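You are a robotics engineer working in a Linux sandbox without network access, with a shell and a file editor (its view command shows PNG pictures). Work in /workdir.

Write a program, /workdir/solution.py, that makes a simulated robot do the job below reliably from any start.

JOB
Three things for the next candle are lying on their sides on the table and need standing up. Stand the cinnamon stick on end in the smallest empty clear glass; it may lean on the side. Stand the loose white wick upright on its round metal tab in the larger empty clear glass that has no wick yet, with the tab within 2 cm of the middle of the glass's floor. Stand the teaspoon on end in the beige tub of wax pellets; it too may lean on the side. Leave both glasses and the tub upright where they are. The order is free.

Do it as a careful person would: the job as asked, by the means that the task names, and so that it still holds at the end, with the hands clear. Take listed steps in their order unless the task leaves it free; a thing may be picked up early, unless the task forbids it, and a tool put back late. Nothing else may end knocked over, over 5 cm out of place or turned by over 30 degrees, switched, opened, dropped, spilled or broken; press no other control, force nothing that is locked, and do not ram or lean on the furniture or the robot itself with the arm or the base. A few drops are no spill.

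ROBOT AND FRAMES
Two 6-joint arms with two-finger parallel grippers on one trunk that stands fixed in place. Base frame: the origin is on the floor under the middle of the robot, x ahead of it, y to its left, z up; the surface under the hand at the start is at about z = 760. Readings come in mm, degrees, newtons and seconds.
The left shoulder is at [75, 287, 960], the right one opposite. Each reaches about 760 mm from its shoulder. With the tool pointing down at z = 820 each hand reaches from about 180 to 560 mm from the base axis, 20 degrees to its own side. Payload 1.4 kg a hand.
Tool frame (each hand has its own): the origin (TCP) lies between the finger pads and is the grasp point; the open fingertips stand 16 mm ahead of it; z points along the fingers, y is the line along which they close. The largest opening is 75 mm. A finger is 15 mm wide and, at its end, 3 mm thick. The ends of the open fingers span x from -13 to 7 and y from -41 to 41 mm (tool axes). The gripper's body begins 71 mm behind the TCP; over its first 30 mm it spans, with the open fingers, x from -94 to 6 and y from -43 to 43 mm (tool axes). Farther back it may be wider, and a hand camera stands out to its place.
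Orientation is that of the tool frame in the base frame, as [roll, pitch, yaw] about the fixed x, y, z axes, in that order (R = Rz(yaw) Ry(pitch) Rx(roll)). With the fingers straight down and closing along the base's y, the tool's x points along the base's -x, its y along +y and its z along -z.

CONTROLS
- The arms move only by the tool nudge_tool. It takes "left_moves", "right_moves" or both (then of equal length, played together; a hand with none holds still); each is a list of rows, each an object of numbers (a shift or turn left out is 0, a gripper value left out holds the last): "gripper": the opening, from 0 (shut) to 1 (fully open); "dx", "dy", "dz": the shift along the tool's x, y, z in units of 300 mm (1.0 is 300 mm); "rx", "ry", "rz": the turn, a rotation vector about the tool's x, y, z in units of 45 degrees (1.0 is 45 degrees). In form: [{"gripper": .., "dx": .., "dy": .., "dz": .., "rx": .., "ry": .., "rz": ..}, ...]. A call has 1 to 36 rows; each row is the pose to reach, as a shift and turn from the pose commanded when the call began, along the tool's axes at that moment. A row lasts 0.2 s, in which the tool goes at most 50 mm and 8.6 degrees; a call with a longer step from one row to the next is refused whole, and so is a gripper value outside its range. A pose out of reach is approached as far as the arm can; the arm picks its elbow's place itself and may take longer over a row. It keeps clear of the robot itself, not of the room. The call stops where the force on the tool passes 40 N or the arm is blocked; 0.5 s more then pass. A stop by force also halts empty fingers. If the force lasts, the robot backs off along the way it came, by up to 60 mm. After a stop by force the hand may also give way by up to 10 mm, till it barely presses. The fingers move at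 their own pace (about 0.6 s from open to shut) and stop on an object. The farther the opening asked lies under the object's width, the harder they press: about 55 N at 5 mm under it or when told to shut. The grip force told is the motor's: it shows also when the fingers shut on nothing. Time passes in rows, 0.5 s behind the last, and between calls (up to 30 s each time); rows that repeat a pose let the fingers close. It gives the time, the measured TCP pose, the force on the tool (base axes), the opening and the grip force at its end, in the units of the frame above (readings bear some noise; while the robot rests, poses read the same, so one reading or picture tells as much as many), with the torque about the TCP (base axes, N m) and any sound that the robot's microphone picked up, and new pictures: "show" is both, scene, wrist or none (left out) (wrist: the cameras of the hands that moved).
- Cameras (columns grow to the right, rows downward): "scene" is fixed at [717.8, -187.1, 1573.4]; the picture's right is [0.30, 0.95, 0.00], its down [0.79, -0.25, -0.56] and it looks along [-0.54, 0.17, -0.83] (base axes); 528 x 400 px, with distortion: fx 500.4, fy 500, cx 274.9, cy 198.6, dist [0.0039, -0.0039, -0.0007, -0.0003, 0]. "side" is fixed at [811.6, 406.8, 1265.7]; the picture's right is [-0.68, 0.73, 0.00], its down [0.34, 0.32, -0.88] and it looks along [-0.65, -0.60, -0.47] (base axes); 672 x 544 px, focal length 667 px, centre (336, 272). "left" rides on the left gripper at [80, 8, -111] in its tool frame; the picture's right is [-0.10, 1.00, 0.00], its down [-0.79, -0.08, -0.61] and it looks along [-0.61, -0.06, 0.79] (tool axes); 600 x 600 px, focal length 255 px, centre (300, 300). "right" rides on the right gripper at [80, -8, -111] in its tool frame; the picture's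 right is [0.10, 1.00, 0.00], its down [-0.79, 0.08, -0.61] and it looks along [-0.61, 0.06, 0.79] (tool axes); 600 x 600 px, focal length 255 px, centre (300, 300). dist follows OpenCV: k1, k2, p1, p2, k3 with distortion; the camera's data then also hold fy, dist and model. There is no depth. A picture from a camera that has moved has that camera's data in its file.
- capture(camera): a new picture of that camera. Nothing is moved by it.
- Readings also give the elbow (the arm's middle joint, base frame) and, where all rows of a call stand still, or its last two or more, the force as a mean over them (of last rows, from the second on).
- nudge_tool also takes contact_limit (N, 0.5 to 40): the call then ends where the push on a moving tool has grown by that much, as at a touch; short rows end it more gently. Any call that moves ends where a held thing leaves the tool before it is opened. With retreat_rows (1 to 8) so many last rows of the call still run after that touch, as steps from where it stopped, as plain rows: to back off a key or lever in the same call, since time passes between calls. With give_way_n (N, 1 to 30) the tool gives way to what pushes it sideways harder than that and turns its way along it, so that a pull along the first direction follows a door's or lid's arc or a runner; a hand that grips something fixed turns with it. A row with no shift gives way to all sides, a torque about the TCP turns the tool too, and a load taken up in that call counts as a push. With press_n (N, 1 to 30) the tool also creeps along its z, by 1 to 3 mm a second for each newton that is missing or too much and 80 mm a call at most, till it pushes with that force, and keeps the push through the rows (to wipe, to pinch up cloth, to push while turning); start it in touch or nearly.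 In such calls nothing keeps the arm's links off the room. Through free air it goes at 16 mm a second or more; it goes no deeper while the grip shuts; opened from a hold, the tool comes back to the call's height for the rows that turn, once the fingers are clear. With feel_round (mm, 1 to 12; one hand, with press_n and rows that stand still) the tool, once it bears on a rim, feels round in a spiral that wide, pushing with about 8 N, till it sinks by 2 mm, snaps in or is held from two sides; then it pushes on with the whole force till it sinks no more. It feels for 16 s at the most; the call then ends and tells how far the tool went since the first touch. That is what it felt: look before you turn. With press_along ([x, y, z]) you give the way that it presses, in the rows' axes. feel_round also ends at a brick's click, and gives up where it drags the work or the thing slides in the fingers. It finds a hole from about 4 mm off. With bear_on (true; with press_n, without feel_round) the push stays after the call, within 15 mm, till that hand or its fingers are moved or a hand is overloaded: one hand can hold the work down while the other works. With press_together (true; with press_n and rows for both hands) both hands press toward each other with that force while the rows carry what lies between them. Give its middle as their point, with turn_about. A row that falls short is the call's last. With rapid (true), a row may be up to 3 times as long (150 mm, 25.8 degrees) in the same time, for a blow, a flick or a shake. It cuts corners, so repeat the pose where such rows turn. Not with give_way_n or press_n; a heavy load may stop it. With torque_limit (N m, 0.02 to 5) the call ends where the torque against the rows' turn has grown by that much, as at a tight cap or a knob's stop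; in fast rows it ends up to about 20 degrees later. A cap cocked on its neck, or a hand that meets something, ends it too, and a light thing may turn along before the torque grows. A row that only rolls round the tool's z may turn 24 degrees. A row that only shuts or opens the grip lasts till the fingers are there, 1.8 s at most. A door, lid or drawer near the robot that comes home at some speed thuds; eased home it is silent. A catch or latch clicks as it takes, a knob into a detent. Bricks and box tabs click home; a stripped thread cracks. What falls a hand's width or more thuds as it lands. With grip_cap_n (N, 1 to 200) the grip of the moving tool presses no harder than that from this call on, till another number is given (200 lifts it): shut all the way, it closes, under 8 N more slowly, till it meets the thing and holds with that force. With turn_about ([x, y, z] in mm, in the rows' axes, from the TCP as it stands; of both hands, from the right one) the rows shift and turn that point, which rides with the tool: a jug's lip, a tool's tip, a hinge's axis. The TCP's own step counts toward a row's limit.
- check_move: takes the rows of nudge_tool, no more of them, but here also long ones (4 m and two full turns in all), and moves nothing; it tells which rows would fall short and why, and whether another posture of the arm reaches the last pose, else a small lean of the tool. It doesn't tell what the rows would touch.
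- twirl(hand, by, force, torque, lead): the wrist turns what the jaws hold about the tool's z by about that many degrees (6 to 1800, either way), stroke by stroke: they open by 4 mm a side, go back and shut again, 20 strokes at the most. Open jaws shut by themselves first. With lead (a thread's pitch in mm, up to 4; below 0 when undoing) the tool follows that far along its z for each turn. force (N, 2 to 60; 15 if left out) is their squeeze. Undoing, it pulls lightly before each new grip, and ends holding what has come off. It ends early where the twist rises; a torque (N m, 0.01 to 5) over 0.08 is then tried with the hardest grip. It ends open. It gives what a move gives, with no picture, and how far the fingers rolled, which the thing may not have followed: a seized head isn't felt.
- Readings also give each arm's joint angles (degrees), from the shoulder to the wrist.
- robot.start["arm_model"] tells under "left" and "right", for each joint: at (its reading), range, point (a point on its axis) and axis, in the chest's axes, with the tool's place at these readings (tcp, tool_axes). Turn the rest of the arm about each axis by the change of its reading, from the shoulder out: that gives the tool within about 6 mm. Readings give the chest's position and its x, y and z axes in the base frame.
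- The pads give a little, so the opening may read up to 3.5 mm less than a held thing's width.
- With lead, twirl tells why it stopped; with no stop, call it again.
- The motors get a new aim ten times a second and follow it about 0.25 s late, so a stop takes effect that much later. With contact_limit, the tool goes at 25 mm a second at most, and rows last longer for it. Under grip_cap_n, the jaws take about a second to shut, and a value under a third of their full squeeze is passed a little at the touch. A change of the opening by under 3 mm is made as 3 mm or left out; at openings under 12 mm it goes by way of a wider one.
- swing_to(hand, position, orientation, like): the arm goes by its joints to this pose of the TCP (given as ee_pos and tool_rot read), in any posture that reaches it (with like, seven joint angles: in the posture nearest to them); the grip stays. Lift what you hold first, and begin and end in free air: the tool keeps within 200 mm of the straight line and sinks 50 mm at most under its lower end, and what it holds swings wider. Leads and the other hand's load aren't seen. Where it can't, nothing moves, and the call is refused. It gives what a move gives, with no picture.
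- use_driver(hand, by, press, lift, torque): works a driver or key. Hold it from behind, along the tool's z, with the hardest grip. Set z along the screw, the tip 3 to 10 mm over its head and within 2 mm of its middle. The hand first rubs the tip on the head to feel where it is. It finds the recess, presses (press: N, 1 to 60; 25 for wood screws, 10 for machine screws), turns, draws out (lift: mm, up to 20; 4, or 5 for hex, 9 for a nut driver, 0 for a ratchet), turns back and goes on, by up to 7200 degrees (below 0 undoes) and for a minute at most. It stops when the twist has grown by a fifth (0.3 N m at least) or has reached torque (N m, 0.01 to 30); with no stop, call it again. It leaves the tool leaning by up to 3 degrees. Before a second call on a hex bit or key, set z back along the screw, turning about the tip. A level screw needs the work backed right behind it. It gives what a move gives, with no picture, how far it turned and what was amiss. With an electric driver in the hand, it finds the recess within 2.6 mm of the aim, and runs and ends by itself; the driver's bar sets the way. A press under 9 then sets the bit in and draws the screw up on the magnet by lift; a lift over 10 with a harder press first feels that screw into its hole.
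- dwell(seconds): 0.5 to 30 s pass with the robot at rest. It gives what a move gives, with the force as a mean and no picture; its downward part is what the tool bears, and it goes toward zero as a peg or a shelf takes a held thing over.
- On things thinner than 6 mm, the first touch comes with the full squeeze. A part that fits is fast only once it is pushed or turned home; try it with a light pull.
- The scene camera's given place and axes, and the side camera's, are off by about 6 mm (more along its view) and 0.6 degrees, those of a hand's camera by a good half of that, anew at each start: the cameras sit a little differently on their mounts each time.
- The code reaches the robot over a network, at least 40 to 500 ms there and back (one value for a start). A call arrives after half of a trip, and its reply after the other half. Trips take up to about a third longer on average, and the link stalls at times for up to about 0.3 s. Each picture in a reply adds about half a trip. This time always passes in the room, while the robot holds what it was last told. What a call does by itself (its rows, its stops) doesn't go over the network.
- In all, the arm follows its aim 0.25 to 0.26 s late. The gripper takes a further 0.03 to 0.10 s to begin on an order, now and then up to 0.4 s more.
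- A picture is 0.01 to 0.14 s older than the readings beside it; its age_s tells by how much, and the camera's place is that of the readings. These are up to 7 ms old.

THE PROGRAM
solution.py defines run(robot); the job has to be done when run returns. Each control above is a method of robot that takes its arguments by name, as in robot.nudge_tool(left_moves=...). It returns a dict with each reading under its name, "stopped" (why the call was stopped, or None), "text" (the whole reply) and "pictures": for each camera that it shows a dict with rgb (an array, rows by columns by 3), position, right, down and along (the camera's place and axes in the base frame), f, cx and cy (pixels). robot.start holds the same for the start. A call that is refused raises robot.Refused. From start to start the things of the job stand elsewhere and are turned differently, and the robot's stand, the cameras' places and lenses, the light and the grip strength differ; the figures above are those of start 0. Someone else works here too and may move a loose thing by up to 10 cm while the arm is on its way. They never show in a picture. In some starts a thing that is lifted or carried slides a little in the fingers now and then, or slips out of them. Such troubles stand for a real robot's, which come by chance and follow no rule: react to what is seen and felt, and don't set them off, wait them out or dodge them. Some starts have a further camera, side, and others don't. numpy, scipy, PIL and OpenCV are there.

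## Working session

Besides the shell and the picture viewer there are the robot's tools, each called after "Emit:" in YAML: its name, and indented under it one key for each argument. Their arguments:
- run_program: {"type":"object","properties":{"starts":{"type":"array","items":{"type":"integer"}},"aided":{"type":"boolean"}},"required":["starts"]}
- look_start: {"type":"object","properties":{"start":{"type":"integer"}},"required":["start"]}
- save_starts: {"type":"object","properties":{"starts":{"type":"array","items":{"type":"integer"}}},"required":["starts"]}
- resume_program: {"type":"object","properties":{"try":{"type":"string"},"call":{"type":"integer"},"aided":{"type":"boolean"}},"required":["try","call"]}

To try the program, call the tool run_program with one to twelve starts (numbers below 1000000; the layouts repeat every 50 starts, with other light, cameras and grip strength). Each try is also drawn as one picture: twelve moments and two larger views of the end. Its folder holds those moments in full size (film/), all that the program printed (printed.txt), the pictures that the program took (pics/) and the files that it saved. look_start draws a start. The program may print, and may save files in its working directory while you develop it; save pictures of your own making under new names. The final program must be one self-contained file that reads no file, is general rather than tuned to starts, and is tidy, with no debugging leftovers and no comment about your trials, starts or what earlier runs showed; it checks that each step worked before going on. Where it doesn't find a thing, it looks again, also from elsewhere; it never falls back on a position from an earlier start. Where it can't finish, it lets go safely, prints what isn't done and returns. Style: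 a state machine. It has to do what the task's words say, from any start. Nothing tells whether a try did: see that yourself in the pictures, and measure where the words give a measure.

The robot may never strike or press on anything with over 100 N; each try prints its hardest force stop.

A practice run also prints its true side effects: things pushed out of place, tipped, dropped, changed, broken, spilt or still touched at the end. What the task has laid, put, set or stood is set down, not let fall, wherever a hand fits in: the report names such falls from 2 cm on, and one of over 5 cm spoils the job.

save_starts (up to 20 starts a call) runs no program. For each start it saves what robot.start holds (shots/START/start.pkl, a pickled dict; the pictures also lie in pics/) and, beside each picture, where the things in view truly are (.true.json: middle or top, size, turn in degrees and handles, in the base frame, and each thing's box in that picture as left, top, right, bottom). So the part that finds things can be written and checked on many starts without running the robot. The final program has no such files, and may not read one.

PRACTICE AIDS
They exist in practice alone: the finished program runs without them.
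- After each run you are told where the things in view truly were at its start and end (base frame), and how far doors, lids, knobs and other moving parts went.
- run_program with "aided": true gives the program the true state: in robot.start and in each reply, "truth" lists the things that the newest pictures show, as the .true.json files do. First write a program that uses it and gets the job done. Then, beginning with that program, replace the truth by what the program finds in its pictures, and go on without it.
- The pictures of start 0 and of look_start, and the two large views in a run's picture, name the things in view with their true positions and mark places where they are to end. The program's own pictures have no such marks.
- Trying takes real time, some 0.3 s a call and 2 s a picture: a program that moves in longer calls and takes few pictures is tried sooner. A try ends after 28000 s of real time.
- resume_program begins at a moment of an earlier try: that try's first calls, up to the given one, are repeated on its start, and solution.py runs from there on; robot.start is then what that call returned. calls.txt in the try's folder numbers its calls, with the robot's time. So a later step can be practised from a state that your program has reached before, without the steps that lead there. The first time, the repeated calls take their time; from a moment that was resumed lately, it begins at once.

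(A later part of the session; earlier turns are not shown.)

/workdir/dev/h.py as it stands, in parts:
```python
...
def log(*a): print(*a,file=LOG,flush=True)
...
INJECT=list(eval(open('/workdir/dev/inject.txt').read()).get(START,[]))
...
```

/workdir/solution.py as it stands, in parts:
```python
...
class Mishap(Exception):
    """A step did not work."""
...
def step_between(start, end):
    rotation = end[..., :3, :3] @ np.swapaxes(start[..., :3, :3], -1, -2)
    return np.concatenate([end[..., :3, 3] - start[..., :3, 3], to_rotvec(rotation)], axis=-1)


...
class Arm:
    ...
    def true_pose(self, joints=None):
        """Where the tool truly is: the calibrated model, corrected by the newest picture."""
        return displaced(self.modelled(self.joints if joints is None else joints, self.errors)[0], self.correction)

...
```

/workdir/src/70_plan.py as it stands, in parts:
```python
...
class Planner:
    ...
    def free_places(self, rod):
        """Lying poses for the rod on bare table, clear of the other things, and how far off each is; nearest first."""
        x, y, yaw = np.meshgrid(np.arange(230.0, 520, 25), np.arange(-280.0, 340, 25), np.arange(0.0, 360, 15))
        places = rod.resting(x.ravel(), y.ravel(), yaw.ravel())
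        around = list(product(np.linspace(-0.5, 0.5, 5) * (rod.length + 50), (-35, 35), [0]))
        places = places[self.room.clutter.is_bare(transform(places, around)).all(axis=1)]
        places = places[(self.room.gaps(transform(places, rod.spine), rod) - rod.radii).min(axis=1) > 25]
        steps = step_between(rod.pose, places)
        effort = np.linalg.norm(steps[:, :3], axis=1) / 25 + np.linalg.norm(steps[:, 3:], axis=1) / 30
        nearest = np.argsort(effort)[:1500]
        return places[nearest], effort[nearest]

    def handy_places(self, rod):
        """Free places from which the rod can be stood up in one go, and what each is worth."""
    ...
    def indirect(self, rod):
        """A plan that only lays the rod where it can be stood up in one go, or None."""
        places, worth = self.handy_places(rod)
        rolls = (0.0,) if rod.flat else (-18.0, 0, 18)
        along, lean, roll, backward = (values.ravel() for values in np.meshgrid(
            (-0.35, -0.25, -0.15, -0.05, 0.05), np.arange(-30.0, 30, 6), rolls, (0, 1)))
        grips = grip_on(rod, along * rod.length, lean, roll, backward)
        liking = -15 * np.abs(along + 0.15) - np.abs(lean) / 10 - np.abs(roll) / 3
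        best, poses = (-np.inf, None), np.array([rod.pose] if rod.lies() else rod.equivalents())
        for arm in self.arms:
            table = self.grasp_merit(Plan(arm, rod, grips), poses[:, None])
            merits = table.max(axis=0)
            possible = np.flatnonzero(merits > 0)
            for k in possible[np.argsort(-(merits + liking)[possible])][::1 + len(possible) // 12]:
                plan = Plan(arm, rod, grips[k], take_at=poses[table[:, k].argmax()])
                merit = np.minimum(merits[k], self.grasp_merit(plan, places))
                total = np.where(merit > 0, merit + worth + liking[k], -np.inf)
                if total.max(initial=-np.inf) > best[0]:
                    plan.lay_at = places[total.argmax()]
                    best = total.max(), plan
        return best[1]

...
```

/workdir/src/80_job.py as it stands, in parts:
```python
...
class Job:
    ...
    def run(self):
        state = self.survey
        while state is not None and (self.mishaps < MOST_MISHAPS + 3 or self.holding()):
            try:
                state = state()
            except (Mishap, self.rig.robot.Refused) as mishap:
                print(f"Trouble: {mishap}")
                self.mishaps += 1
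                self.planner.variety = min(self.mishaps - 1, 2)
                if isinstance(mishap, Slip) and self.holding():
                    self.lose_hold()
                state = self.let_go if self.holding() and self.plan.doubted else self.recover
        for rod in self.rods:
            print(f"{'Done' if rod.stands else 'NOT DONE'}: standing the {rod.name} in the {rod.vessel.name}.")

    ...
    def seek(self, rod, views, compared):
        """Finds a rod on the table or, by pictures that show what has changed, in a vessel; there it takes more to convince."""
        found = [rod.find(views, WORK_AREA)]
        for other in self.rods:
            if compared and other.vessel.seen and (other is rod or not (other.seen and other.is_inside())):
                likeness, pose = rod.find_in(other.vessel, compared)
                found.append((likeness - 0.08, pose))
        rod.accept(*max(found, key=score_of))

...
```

```bash
cd /workdir; cat src/45_things.py
```

```text
# ---------------------------------------------------------------- finding things

MOVED_AT_MOST = 130.0
GLIMPSE = 0.25


def score_of(found):
    return found[0]


def search(score, poses, spread, move=displaced):
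    """The highest score and its pose, from refining the best few of some rough poses by steps of about this spread."""
    def refine(pose):
        generator, reach = np.random.default_rng(0), np.array(spread, float)
        for _ in range(8):
            steps = generator.normal(size=(90, 6)) * reach
            steps[0] = 0
            best = steps[np.argsort(-score(move(pose, steps)))[:6]]
            pose, reach = move(pose, best[:3].mean(axis=0)), np.maximum(best.std(axis=0), 0.65 * reach)
        return float(score(pose[None])[0]), pose

    poses = np.array(poses)
    scores = np.concatenate([score(part) for part in np.array_split(poses, 1 + len(poses) // 1000)])
    return max(map(refine, poses[np.argsort(-scores)[:8]]), key=score_of)


def doubt(poses, known):
    """What is held against poses that are not where the thing was last seen, or that are turned round or over."""
    if known is None:
        return 0.0
    moved = np.linalg.norm(poses[:, :2, 3] - known[:2, 3], axis=1) > 15
    turned = (poses[:, :3, :3] * known[:3, :3]).sum(axis=1).min(axis=1) < 0
    return 0.15 * moved + 0.2 * turned


class Look:
    """How a thing shows in pictures: by pairs of probes, where a cue is higher on the thing than beside it.

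    A probe is a point (x, y, z) of the thing's frame and a step aside from there, across both its x axis
    and the line of sight, which leads to the outline of a round part.
    """

    def __init__(self, cue, contrast, pairs):
        self.cue, self.contrast, self.pairs = cue, contrast, np.array(pairs, float)

    def votes(self, poses, view):
        """For each pose and pair, how well the picture agrees, from -1 to 1; NaN where it cannot tell."""
        probes = self.pairs.reshape(-1, 4)
        aside = np.cross(view.pose[:3, 3] - poses[:, :3, 3], poses[:, :3, 0])
        distance = np.linalg.norm(aside, axis=1, keepdims=True)
        aside *= np.copysign(1, (aside * poses[:, :3, 1]).sum(axis=1, keepdims=True))
        slope = probes[:, 3] / np.sqrt(np.maximum(distance**2 - probes[:, 3]**2, 1))
        values = view.sample(view.cue(self.cue), transform(poses, probes[:, :3]) + slope[..., None] * aside[:, None])
        return np.tanh((values[:, ::2] - values[:, 1::2]) / self.contrast)

    def likeness(self, poses, views):
        """For each pose, how well the pictures show the thing there, from -1 to 1."""
        total, weight = 0.0, 0.1
        for view in views:
            votes, nearness = self.votes(poses, view), view.nearness(poses[:, :3, 3])
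            total += nearness * np.nan_to_num(votes).mean(axis=1)
            weight += nearness * np.sqrt(np.isfinite(votes).mean(axis=1))
        return total / weight

    def up_to(self, x):
        """The look of the part on the near side of x."""
        return Look(self.cue, self.contrast, self.pairs[self.pairs[:, 0, 0] <= x])


class Thing:
    """Something on the table. Its x axis runs toward the end that it is to stand on."""

    def __init__(self, name, look, convincing, rest):
        self.name, self.look, self.convincing, self.rest = name, look, convincing, rest
        self.pose, self.seen = None, False

    def resting(self, x, y, yaw):
        """Its pose as it lies or stands on the table."""
        return make_pose(turn(2, yaw), np.stack([x, y, np.full_like(x, TABLE_Z)], axis=-1)) @ self.rest

    def sweep(self, views, area, z, yaws):
        """Rough resting poses within an area, from the pictures' mean as laid on the level z."""
        cue, weight, points = 0.0, 0.1, area.points(z)
        for view in views:
            flat = view.sample(view.cue(self.look.cue), points)
            nearness = (view.nearness(points) * np.isfinite(flat)).astype(np.float32)
            flat = np.nan_to_num(flat) * nearness
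            cue += flat - nearness * blurred(flat, 15) / (blurred(nearness, 15) + 1e-4)
            weight += nearness
        padded = np.pad(blurred(cue / weight / self.look.contrast, 0.8), 90)
        phases = [[np.ascontiguousarray(padded[i::2, j::2]) for j in (0, 1)] for i in (0, 1)]
        rows, columns = area.x[::2, ::2].shape
        best, best_yaw = np.full((rows, columns), -np.inf), np.zeros((rows, columns))
        probes = self.look.pairs[..., :3] + self.look.pairs[..., 3:] * [0, 1, 0]
        for yaw in yaws:
            score = np.zeros((rows, columns), np.float32)
            pairs = transform(self.resting(90.0, 90.0, yaw), probes)
            for pair in pairs[np.abs(pairs[:, 0, 2] - z) < 7, :, :2].round().astype(int):
                on, beside = (phases[i % 2][j % 2][i // 2:i // 2 + rows, j // 2:j // 2 + columns] for i, j in pair)
                score += np.clip(on - beside, -1, 1)
            best_yaw[score > best] = yaw
            best = np.maximum(best, score)
        poses = []
        for _ in range(5):
            i, j = np.unravel_index(best.argmax(), best.shape)
            cv2.circle(best, (int(j), int(i)), 12, -np.inf, -1)
            poses.append(self.resting(*area.place((2 * i, 2 * j)), best_yaw[i, j]))
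        return poses

    def accept(self, likeness, pose):
        """Takes over a pose that was found, if the pictures show the thing there well enough."""
        self.seen = likeness > self.convincing
        if self.seen:
            self.pose = pose
        return self.seen

    def find_again(self, views):
        """Its likeness and pose where it rested or was moved to."""
        surroundings = Grid(*((middle - MOVED_AT_MOST, middle + MOVED_AT_MOST) for middle in self.pose[:2, 3]))
        return self.find(views, surroundings, self.pose)


class Vessel(Thing):
    """A round, open container, told by its rim, its foot and its two sides."""

    def __init__(self, name, contrast, rim_radius, foot_radius, height, floor, filling=0):
        self.radius, self.top, self.floor, self.filling = rim_radius, TABLE_Z + height, TABLE_Z + floor, filling
        self.depth = height - floor
        rings = (height, rim_radius - 1.2, 3.7), (height, rim_radius - 1.2, -4.3), (2, foot_radius - 2, 5)
        pairs = []
        for y, z, _ in heading(np.arange(0, 360, 12.0)):
            for level, radius, step in rings:
                pairs.append([(-level, r * y, r * z, 0) for r in (radius, radius + step)])
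        for level, radius in zip(np.linspace(6, height - 10, 12), np.linspace(foot_radius, rim_radius, 12)):
            pairs += [[(-level, 0, 0, sign * r) for r in (radius - 2, radius + 3)] for sign in (-1, 1)]
        super().__init__(name, Look(paleness, contrast, pairs), 0.2, make_pose(turn(1, 90), [0, 0, 0]))

    def find(self, views, area, known=None):
        """Its likeness and its likeliest pose within an area."""
        poses = self.sweep(views, area, self.top, [0]) + ([] if known is None else [known])
        return search(lambda poses: self.look.likeness(poses, views) - doubt(poses, known), poses, [2, 2, 0, 0, 0, 0])

    def track(self, views):
        """Finds it anew; False if the pictures do not show it."""
        return self.accept(*self.find_again(views))

    def cylinders(self):
        return [(*self.pose[:2, 3], self.radius, self.top)]

    def gaps(self, points):
        """The distance from each point to it; its mouth counts as a shallow funnel."""
        return cylinder_gaps(points, self.pose[:2, 3], self.radius, self.top, hollow=0.4)


class Rod(Thing):
    """A long thing that is to be stood on end in a vessel."""

    def __init__(self, name, look, outline, rests, length, radii, width, pinch, vessel, leans=True, reversible=False,
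                 flat=False, lookalike=None):
        super().__init__(name, look, 0.45, rests[0])
        self.rests = rests
        self.outline = Look(CHANGE, 0.07, outline)
        self.length, self.width, self.vessel = length, width, vessel
        self.leans, self.reversible, self.flat, self.lookalike = leans, reversible, flat, lookalike
        self.pinch = pinch - length / 2
        self.spine = np.linspace(-0.5, 0.5, 9)[:, None] * [length - 6, 0, 0]
        self.radii = np.interp(np.arange(9), np.linspace(0, 8, len(radii)), radii)
        self.stands, self.tries = False, 0

    def lies(self):
        return abs(self.pose[2, 0]) < 0.3

    def is_upside_down(self):
        return self.rest[2, 2] < 0

    def foot(self):
        return transform(self.pose, [self.length / 2, 0, 0])

    def is_inside(self):
        return self.vessel.pose is not None and self.vessel.gaps(self.foot()) == 0

    def is_in_place(self):
        """Whether its pose is as the job asks: on end in its vessel and, unless it may lean, upright in the middle."""
        if not self.is_inside():
            return False
        foot, tilt = self.foot(), angle_between(self.pose[:3, 0], -UP)
        if self.leans:
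            return tilt < 45 and foot[2] < self.vessel.top - 30
        return tilt < 8 and np.linalg.norm(foot[:2] - self.vessel.pose[:2, 3]) < 16 and foot[2] < self.vessel.floor + 10

    def equivalents(self):
        """The poses that differ from its own only by a symmetry, and so offer other grips."""
        if not self.lies():
            return [self.pose @ make_pose(turn(0, roll), [0, 0, 0]) for roll in np.arange(0.0, 360, 20)]
        return [self.pose, turned_round(self.pose)][:1 + self.reversible]

    def upright(self, bearing):
        """Its pose as it stands in the middle of its vessel, turned toward a bearing."""
        middle = np.append(self.vessel.pose[:2, 3], self.vessel.floor + self.length / 2)
        return make_pose(turn(2, bearing) @ turn(1, 90) @ turn(0, 180), middle)

    def likeness(self, poses, views, up_to=np.inf):
        """How well the pictures show it at each pose: by its outline in those that tell a change, else by its look."""
        kinds = [(look, [view for view in views if (CHANGE in view.cues) == (look is self.outline)])
                 for look in (self.look, self.outline)]
        return sum(len(shown) * look.up_to(up_to).likeness(poses, shown) for look, shown in kinds if shown) / len(views)

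    def find(self, views, area, known=None):
        """Its likeness and its likeliest lying pose within an area, other than along the thing that looks like it."""
        def score(poses):
            likeness, other = self.look.likeness(poses, views) - doubt(poses, known), self.lookalike
            if other and other.seen:
                parallel = np.abs(poses[:, :3, 0] @ other.pose[:3, 0]) > 0.95
                likeness -= 0.4 * parallel * (other.gaps(poses[:, :3, 3]) < 6)
            return likeness

        poses = self.sweep(views, area, TABLE_Z + self.rest[2, 3] + 1, np.arange(0, 360, 3.0))
        poses = [pose @ np.linalg.inv(self.rest) @ rest for pose in poses for rest in self.rests]
        poses += [turned_round(pose) for pose in poses] + ([] if known is None else [known])
        return search(score, poses, [2, 2, 0, 0, 0, 1.5])

    def accept(self, likeness, pose):
        if super().accept(likeness, pose) and self.lies():
            self.rest = max(self.rests, key=lambda rest: rest[2, 2] * pose[2, 2])
        self.stands = self.seen and self.is_in_place()
        return self.seen

    def find_in_hand(self, views, tool, hold):
        """Its likeness and pose between the fingers, where it may have slid and turned since it was as hold says."""
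        def score(poses):
            moved = transform(poses, self.spine[::8]) - transform(tool @ hold, self.spine[::8])
            return self.likeness(poses, views) - 0.004 * np.linalg.norm(moved, axis=(1, 2))

        along = 0 if self.leans else 5
        slide = partial(displaced_within, tool @ make_pose(hold[:3, :3], PINCH_POINT))
        steps = np.random.default_rng(0).normal(size=(4000, 6)) * [along, 0, 4, 0, 10, 0]
        steps *= np.linspace(0, 1.5, 4000)[:, None]
        return search(score, slide(tool @ hold, steps), [along / 3, 0, 1, 0, 1, 0], slide)

    def find_in(self, vessel, views):
        """Its likeness and pose with its foot in a vessel; in doubt it is upright in the middle."""
        def score(poses):
            ends = transform(poses, self.spine[::8])[..., :2] - vessel.pose[:2, 3]
            return likeness(poses) - 0.003 / len(views) * np.linalg.norm(ends, axis=(1, 2))

        likeness = partial(self.likeness, views=views, up_to=self.length / 2 - vessel.filling)
        generator, count = np.random.default_rng(0), 24000
        feet = heading(generator.uniform(0, 360, count)) * (vessel.radius - self.radii[-1])
        feet *= generator.uniform(size=(count, 1))
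        feet[:, 2] = generator.uniform(0, vessel.filling, count)
        at_rim = heading(generator.uniform(0, 360, count)) * (vessel.radius - self.radii[2])
        axes = at_rim + vessel.depth * UP - feet
        axes[:, :2] *= generator.choice([0.05, 0.3, 0.6, 1, 1, 1], (count, 1))
        axes = unit(axes)
        across = unit(np.cross(axes, heading(generator.uniform(0, 360, count))))
        middles = np.append(vessel.pose[:2, 3], vessel.floor) + feet + axes * self.length / 2
        poses = make_pose(np.stack([-axes, across, np.cross(across, axes)], axis=-1), middles)
        pose = search(score, poses, [1.5, 1.5, 0.5, 1, 1, 2])[1]
        return likeness(pose[None])[0], pose

    def track(self, views):
        """Finds it anew; False if the pictures do not show it. A glimpse will do where it was seen before."""
        if self.lies():
            likeness, pose = self.find_again(views)
            return self.accept(likeness if differs(self.pose, pose, 8, 8) else likeness + 0.15, pose)
        likeness, self.pose = search(partial(self.likeness, views=views), [self.pose], [1] * 6)
        return likeness > GLIMPSE

    def balls(self, pose):
        return np.column_stack([transform(pose, self.spine), self.radii])

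    def cylinders(self):
        return [(x, y, radius, z + 8) for x, y, z, radius in self.balls(self.pose)]

    def gaps(self, points):
        """The distance from each point to it; in its vessel, to anywhere that it may lean."""
        balls = self.balls(self.pose)
        gaps = (np.linalg.norm(points[..., None, :] - balls[:, :3], axis=-1) - balls[:, 3]).min(axis=-1)
        if self.is_inside():
            top = self.vessel.floor + self.length + self.vessel.filling / 3
            return np.minimum(gaps, cylinder_gaps(points, self.vessel.pose[:2, 3], self.vessel.radius + 8, top))
        return gaps


def make_wick(lookalike=None):
    """A white string with a round metal tab at its foot; it has to stand freely in the larger glass."""
    pairs = [((x, 0, 0, 0), (x, 0, 0, side)) for x in np.linspace(-58, 50, 16) for side in (-3.5, 3.5)]
    pairs += [((-58.5 + step, 0, 0, 0), (-61.5 - step, 0, 0, 0)) for step in (0, 0.5, 1.5, 3, 6)]
    pairs += [((58 - step, 0, 0, 0), (66 + step, 0, 0, 0)) for step in (0, 2, 5)]
    pairs += [((60, 0, 0, side), (60, 0, 0, 2 * side + np.sign(side))) for side in (-5.5, -4, 4, 5.5)]
    return Rod("wick", Look(paleness, 0.06, pairs), pairs, [make_pose(turn(1, -3.3), [0, 0, 5.0])], length=120,
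               radii=(2, 2, 2, 7), width=3, pinch=12, vessel=Vessel("larger glass", 0.03, 39, 36.5, 82, 7), leans=False,
               lookalike=lookalike)


def make_stick():
    """Two light rolls of bark with a dark groove between them."""
    outline, groove = [], []
    for sign in (-1, 1):
        for x in np.linspace(-38, 38, 9):
            outline.append(((x, 5 * sign, 0, 2 * sign), (x, 5 * sign, 0, 6.5 * sign)))
            groove.append(((x, 5 * sign, 3, 0), (x, 0, 3, 0)))
        outline += [((40 * sign, y, 1, 0), (46 * sign, y, 1, 0)) for y in (-6, -4, 4, 6)]
    return Rod("cinnamon stick", Look(brightness, 0.25, outline + groove), outline, [make_pose(np.eye(3), [0, 0, 5.0])],
               length=84, radii=(10, 10), width=19, pinch=10, vessel=Vessel("small glass", 0.03, 27, 22.5, 62, 7),
               reversible=True)


def make_spoon():
    """A steel handle, arched toward an oval bowl that is to stand in the pellets."""
    pairs = [((x, 0, z, 0), (x, 0, z, side)) for side in (-7.5, 7.5)
             for x, z in zip(np.linspace(-65, 15, 10), (-5, -4, -3, -2, 0, 2, 3, 4, 5, 4))]
    pairs += [((-68 + step, 0, -5, 0), (-72 - step, 0, -5, 0)) for step in (0, 1, 3)]
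    rim = [((47 + 20 * x, 11.5 * y, 2, 0), (47 + 27 * x, 18 * y, 2, 0))
           for x, y, _ in heading(np.linspace(-150, 150, 15))]
    bowl = [((x, 0, -2, 0), (x, 0, -2, side)) for x in (32, 42, 52, 62) for side in (-17, 17)]
    rests = [make_pose(np.eye(3), [0, 0, 7.0]), make_pose(turn(1, 4) @ turn(0, 180), [0, 0, 8.0])]
    return Rod("teaspoon", Look(paleness, 0.12, pairs + rim), pairs + bowl + rim[6:9], rests, length=140,
               radii=(6, 6, 6, 15, 10), width=8, pinch=41, flat=True,
               vessel=Vessel("tub", 0.06, 57, 50, 88, 4, filling=58))
```

```bash
cd /workdir; cat src/30_view.py src/40_calib.py src/55_clutter.py; cat dev/h.py dev/stub.py dev/build.py dev/inject.txt
```

```text
# ---------------------------------------------------------------- pictures

def camera_pose(picture):
    axes = np.array([picture["right"], picture["down"], picture["along"]], float).T
    return make_pose(Rotation.from_matrix(axes).as_matrix(), picture["position"])


class Grid:
    """A raster on a level plane; its rows follow the base's x, its columns the base's y."""

    def __init__(self, x_range, y_range, cell=1.0):
        self.cell = cell
        self.origin = np.array([x_range[0], y_range[0]], float)
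        self.x, self.y = np.meshgrid(np.arange(*x_range, cell), np.arange(*y_range, cell), indexing="ij")

    def points(self, z):
        return np.stack([self.x, self.y, np.full_like(self.x, z)], axis=-1)

    def place(self, index):
        return self.origin + np.asarray(index) * self.cell

    def index(self, points):
        return (points[..., :2] - self.origin) / self.cell


WORK_AREA = Grid((170.0, 780.0), (-370.0, 430.0))
BODY_ROW = 400


def blurred(image, sigma):
    return cv2.GaussianBlur(image, (0, 0), sigma)


def paleness(red, blue):
    """High for white, steel and glass, low for wood, whatever the light."""
    return (blue - red) / (blue + red + 40)


def brightness(red, blue):
    return np.log(red + blue / 2 + 30)


GLARE = brightness(250, 215)
CHANGE = "change"


class View:
    """A picture of a hand's camera, with the camera's pose."""

    def __init__(self, picture, arm):
        self.rgb = np.ascontiguousarray(picture["rgb"])
        self.focal = picture["f"]
        self.middle = np.array([picture["cx"], picture["cy"]]) - 0.5
        self.arm, self.joints, self.width = arm, arm.joints, arm.width
        self.pose = arm.true_pose() @ arm.true_mount()
        self.cues = {}

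    def project(self, points):
        local = (points - self.pose[:3, 3]) @ self.pose[:3, :3]
        return self.focal * local[..., :2] / np.maximum(local[..., 2:], 1.0) + self.middle

    def rays(self, points):
        """The directions to the points in the camera's axes, scaled to a depth of 1."""
        local = (points - self.pose[:3, 3]) @ self.pose[:3, :3]
        return local / local[..., 2:]

    def sample(self, image, points, outside=np.nan):
        """The values of an image of the picture's size at a 2-D array of points."""
        pixels = np.clip(self.project(points), -10, 2000).astype(np.float32)
        return cv2.remap(image, pixels, None, cv2.INTER_LINEAR, borderValue=outside)

    def smooth(self):
        return blurred(self.rgb[:BODY_ROW].astype(np.float32), 0.7)

    def masked(self, image):
        """The image with NaN where the camera's own hand hides the room."""
        tool = self.pose @ np.linalg.inv(self.arm.true_mount())
        for sign in (-1, 1):
            corners = self.project(transform(tool, finger_corners(self.width) * [1, sign, 1]))
            cv2.fillConvexPoly(image, cv2.convexHull(corners.astype(np.int32)), np.nan)
        return image

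    def cue(self, measure):
        """The picture as one measure of its colours."""
        if measure not in self.cues:
            self.cues[measure] = self.masked(measure(*cv2.split(self.smooth())[::2]))
        return self.cues[measure]

    def compare_with(self, earlier):
        """Adds a cue that holds before any background: the change since a picture from nearly the same place."""
        now = np.log(self.smooth() + 30)
        pixels = np.dstack(np.indices(now.shape[:2], np.float32)[::-1])
        sights = np.dstack([(pixels - self.middle) / self.focal, np.ones(now.shape[:2])]) @ self.pose[:3, :3].T
        depths = 1 / np.maximum(sights[..., 2:] / (TABLE_Z - self.pose[2, 3]), 1 / 500)
        before = earlier.sample(np.log(earlier.smooth() + 30), self.pose[:3, 3] + depths * sights)
        before = np.where(np.isfinite(before), before, now)
        now -= np.median(now - before, axis=(0, 1))
        greys = [np.clip(np.exp(image).mean(axis=2) - 30, 0, 255).astype(np.uint8) for image in (now, before)]
        marks = cv2.goodFeaturesToTrack(greys[0], 600, 0.003, 8)
        shifts = (cv2.calcOpticalFlowPyrLK(*greys, marks, None)[0] - marks)[:, 0]
        nearest = cKDTree(marks[:, 0]).query(pixels[10::20, 10::20], k=min(21, len(marks)))[1]
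        drift = cv2.resize(np.clip(np.median(shifts[nearest], axis=2), -6, 6), pixels.shape[1::-1])
        before = cv2.remap(before, pixels + drift, None, cv2.INTER_CUBIC, borderMode=cv2.BORDER_REPLICATE)
        edges = cv2.morphologyEx(before, cv2.MORPH_GRADIENT, np.ones((3, 3)))
        self.cues[CHANGE] = self.masked(np.linalg.norm(np.maximum(np.abs(now - before) - 0.12 * edges, 0), axis=2))
        return self

    def nearness(self, points):
        """How much the picture counts at these points: the nearer, the more."""
        return 300.0**2 / (((points - self.pose[:3, 3])**2).sum(axis=-1) + 150.0**2)

    def table_features(self):
        """Marks in the table's grain: their places on the table, their rays and their descriptors."""
        flat = self.sample(self.rgb.astype(np.float32), WORK_AREA.points(TABLE_Z), 0)
        grey = flat.mean(axis=2)
        detail = np.log(grey + 20)
        detail = blurred(detail, 0.7) - blurred(detail, 8)
        detail /= np.sqrt(blurred(detail**2, 12)) + 0.03
        image = np.clip(128 + 45 * detail, 0, 255).astype(np.uint8)
        wood = blurred((flat[..., 0] - flat[..., 2]) / (grey + 10), 3) > 0.08
        usable = cv2.erode((grey > 0).astype(np.uint8), np.ones((11, 11))) * wood
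        sift = cv2.SIFT_create(nfeatures=2000, contrastThreshold=0.02, edgeThreshold=20)
        marks = list({mark.pt: mark for mark in sift.detect(image, usable.astype(np.uint8))}.values())
        if not marks:
            return np.zeros((0, 2)), np.zeros((0, 3)), np.zeros((0, 128), np.float32)
        for mark in marks:
            mark.angle = 0
        marks, descriptors = sift.compute(image, marks)
        places = WORK_AREA.place(np.array([mark.pt[::-1] for mark in marks]) - 0.25)
        return places, self.rays(np.insert(places, 2, TABLE_Z, axis=1)), descriptors


def on_table(poses, rays):
    """Where rays of cameras at these poses meet the table."""
    directions = (poses[..., :3, :3] @ rays[..., None])[..., 0]
    return poses[..., :3, 3] + directions * ((TABLE_Z - poses[..., 2, 3]) / directions[..., 2])[..., None]


def ray_errors(poses, points, rays):
    local = ((points - poses[..., :3, 3])[..., None, :] @ poses[..., :3, :3])[..., 0, :]
    return local[..., :2] / local[..., 2:] - rays[..., :2]


# ---------------------------------------------------------------- calibration on the table's grain

MODEL_SCATTER = np.array([0.6, 0.6, 0.4, 0.08, 0.08, 0.15])
RAY_SCATTER = 0.003


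def match_marks(first, second):
    """Index pairs of the marks that two views share."""
    (places_a, _, looks_a), (places_b, _, looks_b) = first, second
    if min(len(places_a), len(places_b)) < 15:
        return np.zeros((2, 0), int)
    distance = (looks_a**2).sum(1)[:, None] + (looks_b**2).sum(1) - 2 * looks_a @ looks_b.T
    a, b = np.arange(len(places_a)), distance.argmin(1)
    best, mutual = distance[a, b], distance.argmin(0)[b] == a
    distance[a, b] = np.inf
    good = mutual & (best < 0.75 * distance.min(1)) & (np.linalg.norm(places_a - places_b[b], axis=1) < 90)
    if good.sum() < 15:
        return np.zeros((2, 0), int)
    _, agree = cv2.findHomography(places_a[good], places_b[b[good]], cv2.RANSAC, 1.2)
    pairs = np.array([a[good], b[good]])[:, agree.ravel() > 0]
    return pairs if pairs.shape[1] >= 15 else np.zeros((2, 0), int)


def derivatives(function, size):
    """A function's value at zero and its forward differences, along a last axis."""
    value = function(np.zeros(size))
    return value, np.stack([(function(1e-3 * e) - value) / 1e-3 for e in np.eye(size)], axis=-1)


def model_misfit(view, errors):
    """How badly an arm's errors explain a view's pose, and how far they take the tool from its reading."""
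    tool, camera = view.arm.modelled(view.joints, errors)
    drift = tool[:3, 3] - view.arm.forward(view.joints)[:3, 3]
    return np.concatenate([step_between(camera, view.pose) / MODEL_SCATTER, drift / 10])


class TableMap:
    """Marks in the table's grain at known places, by which any later picture finds its true pose."""

    def __init__(self, views, arms):
        marks = [view.table_features() for view in views]
        shared = [np.zeros(len(places), bool) for places, _, _ in marks]
        ties = []
        for i in range(len(views)):
            for j in range(i):
                a, b = match_marks(marks[i], marks[j])
                shared[i][a] = shared[j][b] = True
                for k in np.unique(np.linspace(0, len(a) - 1, min(len(a), 50)).astype(int)):
                    ties += [(i, j, marks[i][1][a[k]], marks[j][1][b[k]]), (j, i, marks[j][1][b[k]], marks[i][1][a[k]])]
        if len(ties) < 100 * len(views):
            raise Mishap("the pictures of the table do not fit together")
        self.adjust(views, arms, *(np.array(column) for column in zip(*ties)))
        self.points = np.vstack([on_table(v.pose, m[1][s]) for v, m, s in zip(views, marks, shared)])
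        self.looks = np.vstack([m[2][s] for m, s in zip(marks, shared)])
        self.tree = cKDTree(self.points[:, :2])

    @staticmethod
    def adjust(views, arms, source, target, source_rays, target_rays):
        """Fits the views' poses and the arms' errors together, so that shared marks coincide."""
        count, size = 6 * len(views), len(ERROR_SPREAD)
        columns = np.hstack([6 * source[:, None] + np.arange(6), 6 * target[:, None] + np.arange(6)])
        index = np.repeat(np.arange(2 * len(source)), 12), np.repeat(columns, 2, axis=0).ravel()

        def tie_errors(step):
            moved = [np.array([displaced(view.pose, part) for view in views]) for part in (step[:6], step[6:])]
            return ray_errors(moved[1][target], on_table(moved[0][source], source_rays), target_rays) / RAY_SCATTER

        for tolerance in (1000, 200, 30, 5, 1, 1, 1):
            errors, slopes = derivatives(tie_errors, 12)
            weights = 1 / np.sqrt(1 + (errors**2).sum(1) / tolerance)
            matrix = sparse.csr_matrix(((slopes * weights[:, None, None]).ravel(), index),
                                       shape=(errors.size, count + size * len(arms)))
            normal, gradient = (matrix.T @ matrix).toarray(), matrix.T @ (errors * weights[:, None]).ravel()
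            for k, arm in enumerate(arms):
                own = count + k * size + np.arange(size)
                normal[own, own] += ERROR_SPREAD**-2
                gradient[own] += arm.errors / ERROR_SPREAD**2
                for i, view in enumerate(views):
                    if view.arm is arm:
                        misfit, slope = derivatives(lambda e: model_misfit(view, arm.errors + e), size)
                        block = np.hstack([np.eye(9, 6) / MODEL_SCATTER, slope])
                        both = np.concatenate([6 * i + np.arange(6), own])
                        normal[np.ix_(both, both)] += block.T @ block
                        gradient[both] += block.T @ misfit
            step = -np.linalg.solve(normal, gradient)
            for view, part in zip(views, step[:count].reshape(-1, 6)):
                view.pose = displaced(view.pose, part)
            for arm, part in zip(arms, step[count:].reshape(-1, size)):
                arm.errors = arm.errors + part

    def locate(self, view):
        """Refines a new view's pose on the known marks and tells its arm what the model missed."""
        arm = view.arm
        tool, view.pose = arm.modelled(view.joints, arm.errors)
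        places, rays, looks = view.table_features()
        if len(places) >= 12:
            reach, near = self.tree.query(places, k=40, distance_upper_bound=8.0)
            near = np.minimum(near, len(self.points) - 1)
            unlike = np.linalg.norm(self.looks[near] - looks[:, None], axis=2) + np.where(reach < np.inf, 0, 1e3)
            good = unlike.min(1) < 260
            points, rays = self.points[near[np.arange(len(near)), unlike.argmin(1)][good]], rays[good]
            if good.sum() >= 12:
                def errors(step):
                    return np.concatenate([ray_errors(displaced(view.pose, step), points, rays).ravel() / RAY_SCATTER,
                                           step / (3 * MODEL_SCATTER)])
                fit = least_squares(errors, np.zeros(6), loss="soft_l1")
                fit = least_squares(errors, fit.x, loss="cauchy")
                agreeing = (np.linalg.norm(fit.fun[:-6].reshape(-1, 2), axis=1) < 1.5).sum()
                if agreeing >= max(12, 0.3 * good.sum()):
                    view.pose = displaced(view.pose, fit.x)
        arm.correction = step_between(tool, view.pose @ np.linalg.inv(arm.true_mount()))


# ---------------------------------------------------------------- what else stands on the table

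def cast_on_table(eye, points):
    return eye + (points - eye) * (eye[2] - TABLE_Z) / (eye[2] - points[..., 2:])


class Clutter:
    """Whatever hides the table's grain from the cameras, other than the known things."""

    AREA = Grid((170.0, 950.0), (-400.0, 480.0), 2.0)
    SPACE = Grid((170.0, 780.0), (-370.0, 430.0), 5.0)
    LEVELS = np.arange(TABLE_Z, TABLE_Z + 220, 5.0)

    def __init__(self, views, cylinders):
        sights = self.table_in_sight(views)
        shown, clear = np.isfinite(sights).sum(axis=0), (sights > 0.75).sum(axis=0)
        bare = ndimage.binary_opening(clear > 0.3 * shown, iterations=4)
        outline = cv2.convexHull(cv2.findNonZero(bare.astype(np.uint8)))
        table = cv2.fillConvexPoly(np.zeros(bare.shape, np.uint8), outline, 1)
        ring = heading(np.arange(0, 360, 20.0))
        for view, sight in zip(views, sights):
            sight[table == 0] = np.nan
            for x, y, radius, top in cylinders:
                corners = np.vstack([[x, y, z] + (radius + 8) * ring for z in (TABLE_Z, top)])
                cells = self.AREA.index(cast_on_table(view.pose[:3, 3], corners))[:, ::-1]
                cv2.fillConvexPoly(sight, cv2.convexHull(cells.astype(np.int32)), np.nan)
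        solid = np.zeros((len(self.LEVELS),) + self.SPACE.x.shape, bool)
        for level in range(3, 25):
            votes = []
            for view, sight in zip(views, sights):
                cells = self.AREA.index(cast_on_table(view.pose[:3, 3], self.SPACE.points(self.LEVELS[level])))
                cells = cells[..., ::-1].astype(np.float32)
                votes.append(cv2.remap(sight, cells, None, cv2.INTER_NEAREST, borderValue=np.nan))
            solid[level] = (np.array(votes) < 0.6).sum(axis=0) > 1 + 6 * (np.array(votes) > 0.8).sum(axis=0)
        for x, y, radius, _ in cylinders:
            solid &= np.hypot(self.SPACE.x - x, self.SPACE.y - y) > radius + 8
        parts = ndimage.label(solid)[0]
        standing = [part for part, count in enumerate(np.bincount(parts[3].ravel())) if part and count > 25]
        solid = np.isin(parts, standing)
        self.field = np.full(solid.shape, 200.0)
        if standing:
            self.field = ndimage.distance_transform_edt(~solid, sampling=5.0) - 2.5
        self.bare = ndimage.binary_closing(bare, iterations=12) & (table > 0)

    def table_in_sight(self, views):
        """For each view and spot on the table, how well the view's detail agrees there with the other views'."""
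        points, details, shown = self.AREA.points(TABLE_Z), [], []
        for view in views:
            flat = view.sample(view.cue(brightness), points)
            mask, flat = np.isfinite(flat).astype(np.float32), np.nan_to_num(flat)
            fine, coarse = (blurred(flat, sigma) / (blurred(mask, sigma) + 1e-4) for sigma in (0.6, 2.5))
            detail = mask * (fine - coarse)
            detail /= np.sqrt(blurred(detail**2, 2.5)) + 0.004
            details.append(detail * view.nearness(points).astype(np.float32))
            shown.append((mask > 0) & (coarse < GLARE))
        agreement = [blurred(own * rest, 3) / np.sqrt(blurred(own**2, 3) * blurred(rest**2, 3) + 1e-6)
                     for own, rest in zip(details, sum(details) - np.array(details))]
        return np.where(np.array(shown) & (np.sum(shown, axis=0) > 1), agreement, np.nan).astype(np.float32)

    def gaps(self, points):
        index = np.concatenate([(points[..., 2:] - TABLE_Z) / 5.0, self.SPACE.index(points)], axis=-1)
        return ndimage.map_coordinates(self.field, np.moveaxis(index, -1, 0), order=1, mode="nearest")

    def is_bare(self, points):
        return ndimage.map_coordinates(self.bare, np.moveaxis(self.AREA.index(points), -1, 0), order=0)
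"""logging harness around the real Job"""
import sys;sys.path.insert(0,'/workdir/dev')
import lib
from lib import *
from align import to_truth
import traceback
NAMES={'wick':'tabbed wick','cinnamon stick':'cinnamon stick','teaspoon':'teaspoon','tub':'wax pellet tub','small glass':'votive glass','larger glass':'spare jar'}
LOG=open('log.txt','w');S=dict(GI=np.eye(4),truth={},state='',clock=0,views=[],npic=0,job=None,lastsurvey=None)
def log(*a): print(*a,file=LOG,flush=True)
def f(v): return '['+' '.join(f'{x:.1f}' for x in np.ravel(v))+']'
class Spy:
    def __init__(s,r): s.r=r;s.start=r.start;s.Refused=r.Refused;s.note(r.start);s.n=0
    def note(s,rep):
        S['clock']=rep.get('clock',S['clock']);t=rep.get('truth')
        if t:
            for x in (t['things'] if isinstance(t,dict) else t):
                if 'centre' in x and x['name'] in NAMES.values():
                    old=S['truth'].get(x['name']);x['t']=S['clock'];S['truth'][x['name']]=x
                    held=S['job'] and S['job'].plan and NAMES[S['job'].plan.rod.name]==x['name'] and (S['job'].plan.hold is not None or S['state'] in('release','inspect'))
                    if old and not held and np.linalg.norm(np.subtract(old['centre'],x['centre']))>3: log('   !!MOVED',x['name'],old['centre'],'->',x['centre'],old['yaw'],x['yaw'],'between',old['t'],x['t'])
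        for l in rep.get('text','').split('\n'):
            if 'sound' in l or 'heard' in l or 'short' in l: log('   text:',l[:160])
        return rep
    def nudge_tool(s,**k): s.n+=1;return s.note(s.r.nudge_tool(**k))
    def capture(s,**k): s.n+=1;S['npic']+=1;return s.note(s.r.capture(**k))
def cmp(thing,pose):
    t=S['truth'].get(NAMES[thing.name])
    if not t or t['t']<S['clock']-25: return ''
    c=transform(S['GI'],t['centre']);e=pose[:3,3]-c
    if isinstance(thing,Vessel): return 'err'+f(e[:2])
    yaw=np.degrees(np.arctan2(pose[1,0],pose[0,0]));tilt=angle_between(pose[:3,0],-UP)
    return f"err{f(e)} tilt {tilt:.1f} yaw {yaw:.0f} | true {t['tilt']} {t['yaw']} {t['foot_top_z']}"
_acc=Thing.accept
def accept(self,l,pose):
    ok=_acc(self,l,pose);log(f"   {self.name[:8]} {l:.2f}{'' if ok else ' REJ'} {f(pose[:3,3])}",cmp(self,pose));return ok
Thing.accept=accept
_look=Rig.look
def look(self,arm):
    v=_look(self,arm);p=S['job'].plan
    S['views'].append(dict(k=S['npic'],arm=arm.name,joints=v.joints,width=v.width,view=v if self.map is None else None,pose=v.pose,focal=v.focal,middle=v.middle,state=S['state'],rod=p and p.rod.name,hold=p and p.hold,carrier=p and p.arm.name,tool=p and p.arm.true_pose(),truth={n:dict(t) for n,t in S['truth'].items() if t['t']==S['clock']},known={t.name:t.pose for t in S['job'].room.things}))
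    if S['state']!='survey': log(f"   pic{S['npic']} {arm.name} n={getattr(v,'agreeing',0)} corr{f(arm.correction)} w={arm.width}")
    return v
Rig.look=look
_tm=TableMap.__init__
def tm(self,views,arms):
    mem('before map');_tm(self,views,arms);mem('after map')
    if S.get('wick0'): G,q=to_truth(self,S['wick0']);S['GI']=np.linalg.inv(G)
TableMap.__init__=tm
_cl=Clutter.__init__
def cl(self,*a): mem('before clutter');_cl(self,*a);mem('after clutter')
Clutter.__init__=cl
mem('import')
_td=Rig.touch_down
def td(self,arm,pose,overshoot,early=4.0):
    S['zs']=[arm.true_pose()[2,3]];h=_td(self,arm,pose,overshoot,early);log(f'   touch {h:.1f}',f(np.array(S['zs'])-pose[2,3]),'miss',f(step_between(pose,arm.true_pose())[:2]));return h
Rig.touch_down=td
_eo=Rig.ease_off
def eo(self,arm,free):
    a=arm.true_pose();ex=arm.lag-free;_eo(self,arm,free);log('   ease excess',f(ex),'moved',f(step_between(a,arm.true_pose())))
Rig.ease_off=eo
_gr=Rig.grip
def gr(self,arm,*a,**k):
    T=arm.true_pose();_gr(self,arm,*a,**k)
    if S['state']=='release': log('   opened, moved',f(step_between(T,arm.true_pose())))
Rig.grip=gr
_send=Rig.send
def send(self,arm,rows,**k):
    try: _send(self,arm,rows,**k)
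    finally:
        p=S['job'].plan;S.setdefault('zs',[]).append(arm.true_pose()[2,3])
        if p and p.hold is not None:
            t=S['truth'].get(NAMES[p.rod.name])
            if t and t['t']==S['clock']:
                c=transform(np.linalg.inv(p.arm.true_pose()),transform(S['GI'],t['centre']))
                if S.get('inhand') is None or np.linalg.norm(c-S['inhand'])>6 and np.linalg.norm(S['inhand'])<80:
                    log('   in hand' if S.get('inhand') is None else '   !!SLID',f(c),'hold',f(p.hold[:3,3]),'w',p.arm.width,'t',S['clock'],'z',t['centre'][2],'tilt',t['tilt']);S['inhand']=c
        else: S['inhand']=None
Rig.send=send
_fh=Rod.find_in_hand
def fh(self,views,tool,hold):
    l,pose=_fh(self,views,tool,hold);log(f"   hand {l:.2f} step",f(step_between(hold,np.linalg.inv(tool)@pose)[[0,2,4]]),cmp(self,pose));return l,pose
Rod.find_in_hand=fh
_fi=Rod.find_in
def fi(self,vessel,views):
    l,pose=_fi(self,vessel,views);log(f"   inside {l:.2f} n{len(views)}",cmp(self,pose));return l,pose
Rod.find_in=fi
import os
START=int(os.getcwd().split('start')[-1]) if 'start' in os.getcwd() else -1
INJECT=list(eval(open('/workdir/dev/inject.txt').read()).get(START,[]))
def wrap(name):
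    g=getattr(Job,name)
    def w(self):
        S['state']=name;p=self.plan
        log(f"{S['clock']:.0f}s c{self.rig.robot.n} r{(time.time()-T0)/60:.0f}m {name}",(f"{p.rod.name} {p.arm.name} lean {np.degrees(np.arcsin(p.grip[0,2])):.0f} bearing {p.bearing}"+(' lay '+f(p.lay_at[:2,3]) if p.lay_at is not None else '') if name=='approach' else ''))
        if self.rig.robot.n>MOST_CALLS: raise RuntimeError('watchdog')
        try:
            if INJECT and p and INJECT[0][:2]==(p.rod.name,name) and p.hold is not None:
                tilt=INJECT.pop(0)[2];log('   INJECTED DROP',tilt);T=p.arm.true_pose()
                if tilt: self.rig.line(p.arm,shifted(T@make_pose(turn(1,tilt[0]),[0,0,0]),np.array(tilt[1:])))
                self.rig.grip(p.arm,p.opening(),rows=5);raise Slip('injected')
            return g(self)
        except Mishap as e: log('   MISHAP',e);raise
    setattr(Job,name,w)
for n in 'survey choose approach level grasp lay carry post_watch align lower release inspect put_back let_go recover finish'.split(): wrap(n)
def run(robot):
    spy=Spy(robot);w=S['truth'].get('tabbed wick');S['wick0']=w and w['centre'];S['job']=job=Job(spy)
    try: job.run()
    except Exception: log(traceback.format_exc());print(traceback.format_exc()[-600:])
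    for r in S['views']:
        v=r.pop('view')
        if v: r['pose']=v.pose
    pickle.dump(dict(views=S['views'],GI=S['GI'],arms=job.rig.arms,start=robot.start),open('dev.pkl','wb'))
    import resource;log('cpu',round(time.process_time()),'MB',resource.getrusage(0).ru_maxrss//1024)
lib.MOST_MISHAPS=6;lib.MOST_SURVEYS=7;MOST_CALLS=800;T0=time.time()
import sys
sys.path.insert(0,"/workdir/dev")
from h import run
import glob,re
parts=[open('/workdir/dev/doc.txt').read().strip()]+[open(f).read().strip() for f in sorted(glob.glob('/workdir/src/[1-9]*.py'))]
text=parts[0]+'\n\n'+'\n\n\n'.join(parts[1:])+'\n'
compile(text,'solution.py','exec');open('/workdir/solution.py','w').write(text);print(text.count('\n'),'lines, longest',max(map(len,text.split('\n'))))
{}
```

```bash
cd /workdir; cp -r src /tmp/src_v6; python - <<'E'
import re
def sub(f,a,b):
    s=open(f).read(); assert s.count(a)==1,(f,a,s.count(a)); open(f,'w').write(s.replace(a,b))
J='src/80_job.py';P='src/70_plan.py'
sub(J,'''"""Finds a rod on the table or, by pictures that show what has changed, in a vessel; there it takes more to convince."""''',
 '''"""Finds a rod on the table or, if the pictures that tell a change show it more clearly there, in a vessel."""''')
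sub(J,'''            except (Mishap, self.rig.robot.Refused) as mishap:''','''            except (Mishap, self.rig.robot.Refused, ValueError, cv2.error) as mishap:''')
sub(P,'''        steps = step_between(rod.pose, places)
''','''        if not len(places):
            raise Mishap(f"the table has no room for the {rod.name}")
        steps = step_between(rod.pose, places)
''')
sub(P,'''        places, worth = self.handy_places(rod)
''','''        places, worth = self.handy_places(rod)
        if not len(places):
            return None
''')
H='dev/h.py'
sub(H,'''                tilt=INJECT.pop(0)[2];log('   INJECTED DROP',tilt);T=p.arm.true_pose()
''','''                tilt=INJECT.pop(0)[2];log('   INJECTED',tilt);T=p.arm.true_pose()
                if tilt=='raise': raise Mishap('injected')
''')
open('dev/inject.txt','w').write(repr({6:[('cinnamon stick','carry','raise'),('cinnamon stick','lay','raise')],
 9:[('wick','align','raise'),('teaspoon','lower','raise')],
 56:[('teaspoon','align','raise'),('teaspoon','lay','raise')],
 59:[('wick','release','raise'),('wick','lay','raise')]}))
E
python dev/build.py; awk 'length>120' solution.py; python -m pyflakes solution.py 2>&1 | head; time python dev/t12.py 42 44 41; cat dev/lg.sh; diff <(cat /tmp/src_v5/*.py) <(cat src/*.py) | grep -c '^[<>]'
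```

```text
1591 lines, longest 120
python3.13: No module named pyflakes
42 | r( -25, -70,  15) r 20 | r 10 | l(   4,   2, -18) l 20 35s
43 | l(  23, -23, -37) r 20 | r(  20,  10,  45) r 20 | l(   8,  -9,  95) l 20 47s
#!/bin/bash
# short log of runs
for d in /workdir/runs/$1; do echo "== $d"; grep -v "pic[0-9]" $d/log.txt | cut -c1-${2:-130}; done
114
real	1m24.980s
user	1m18.902s
sys	0m4.084s
```

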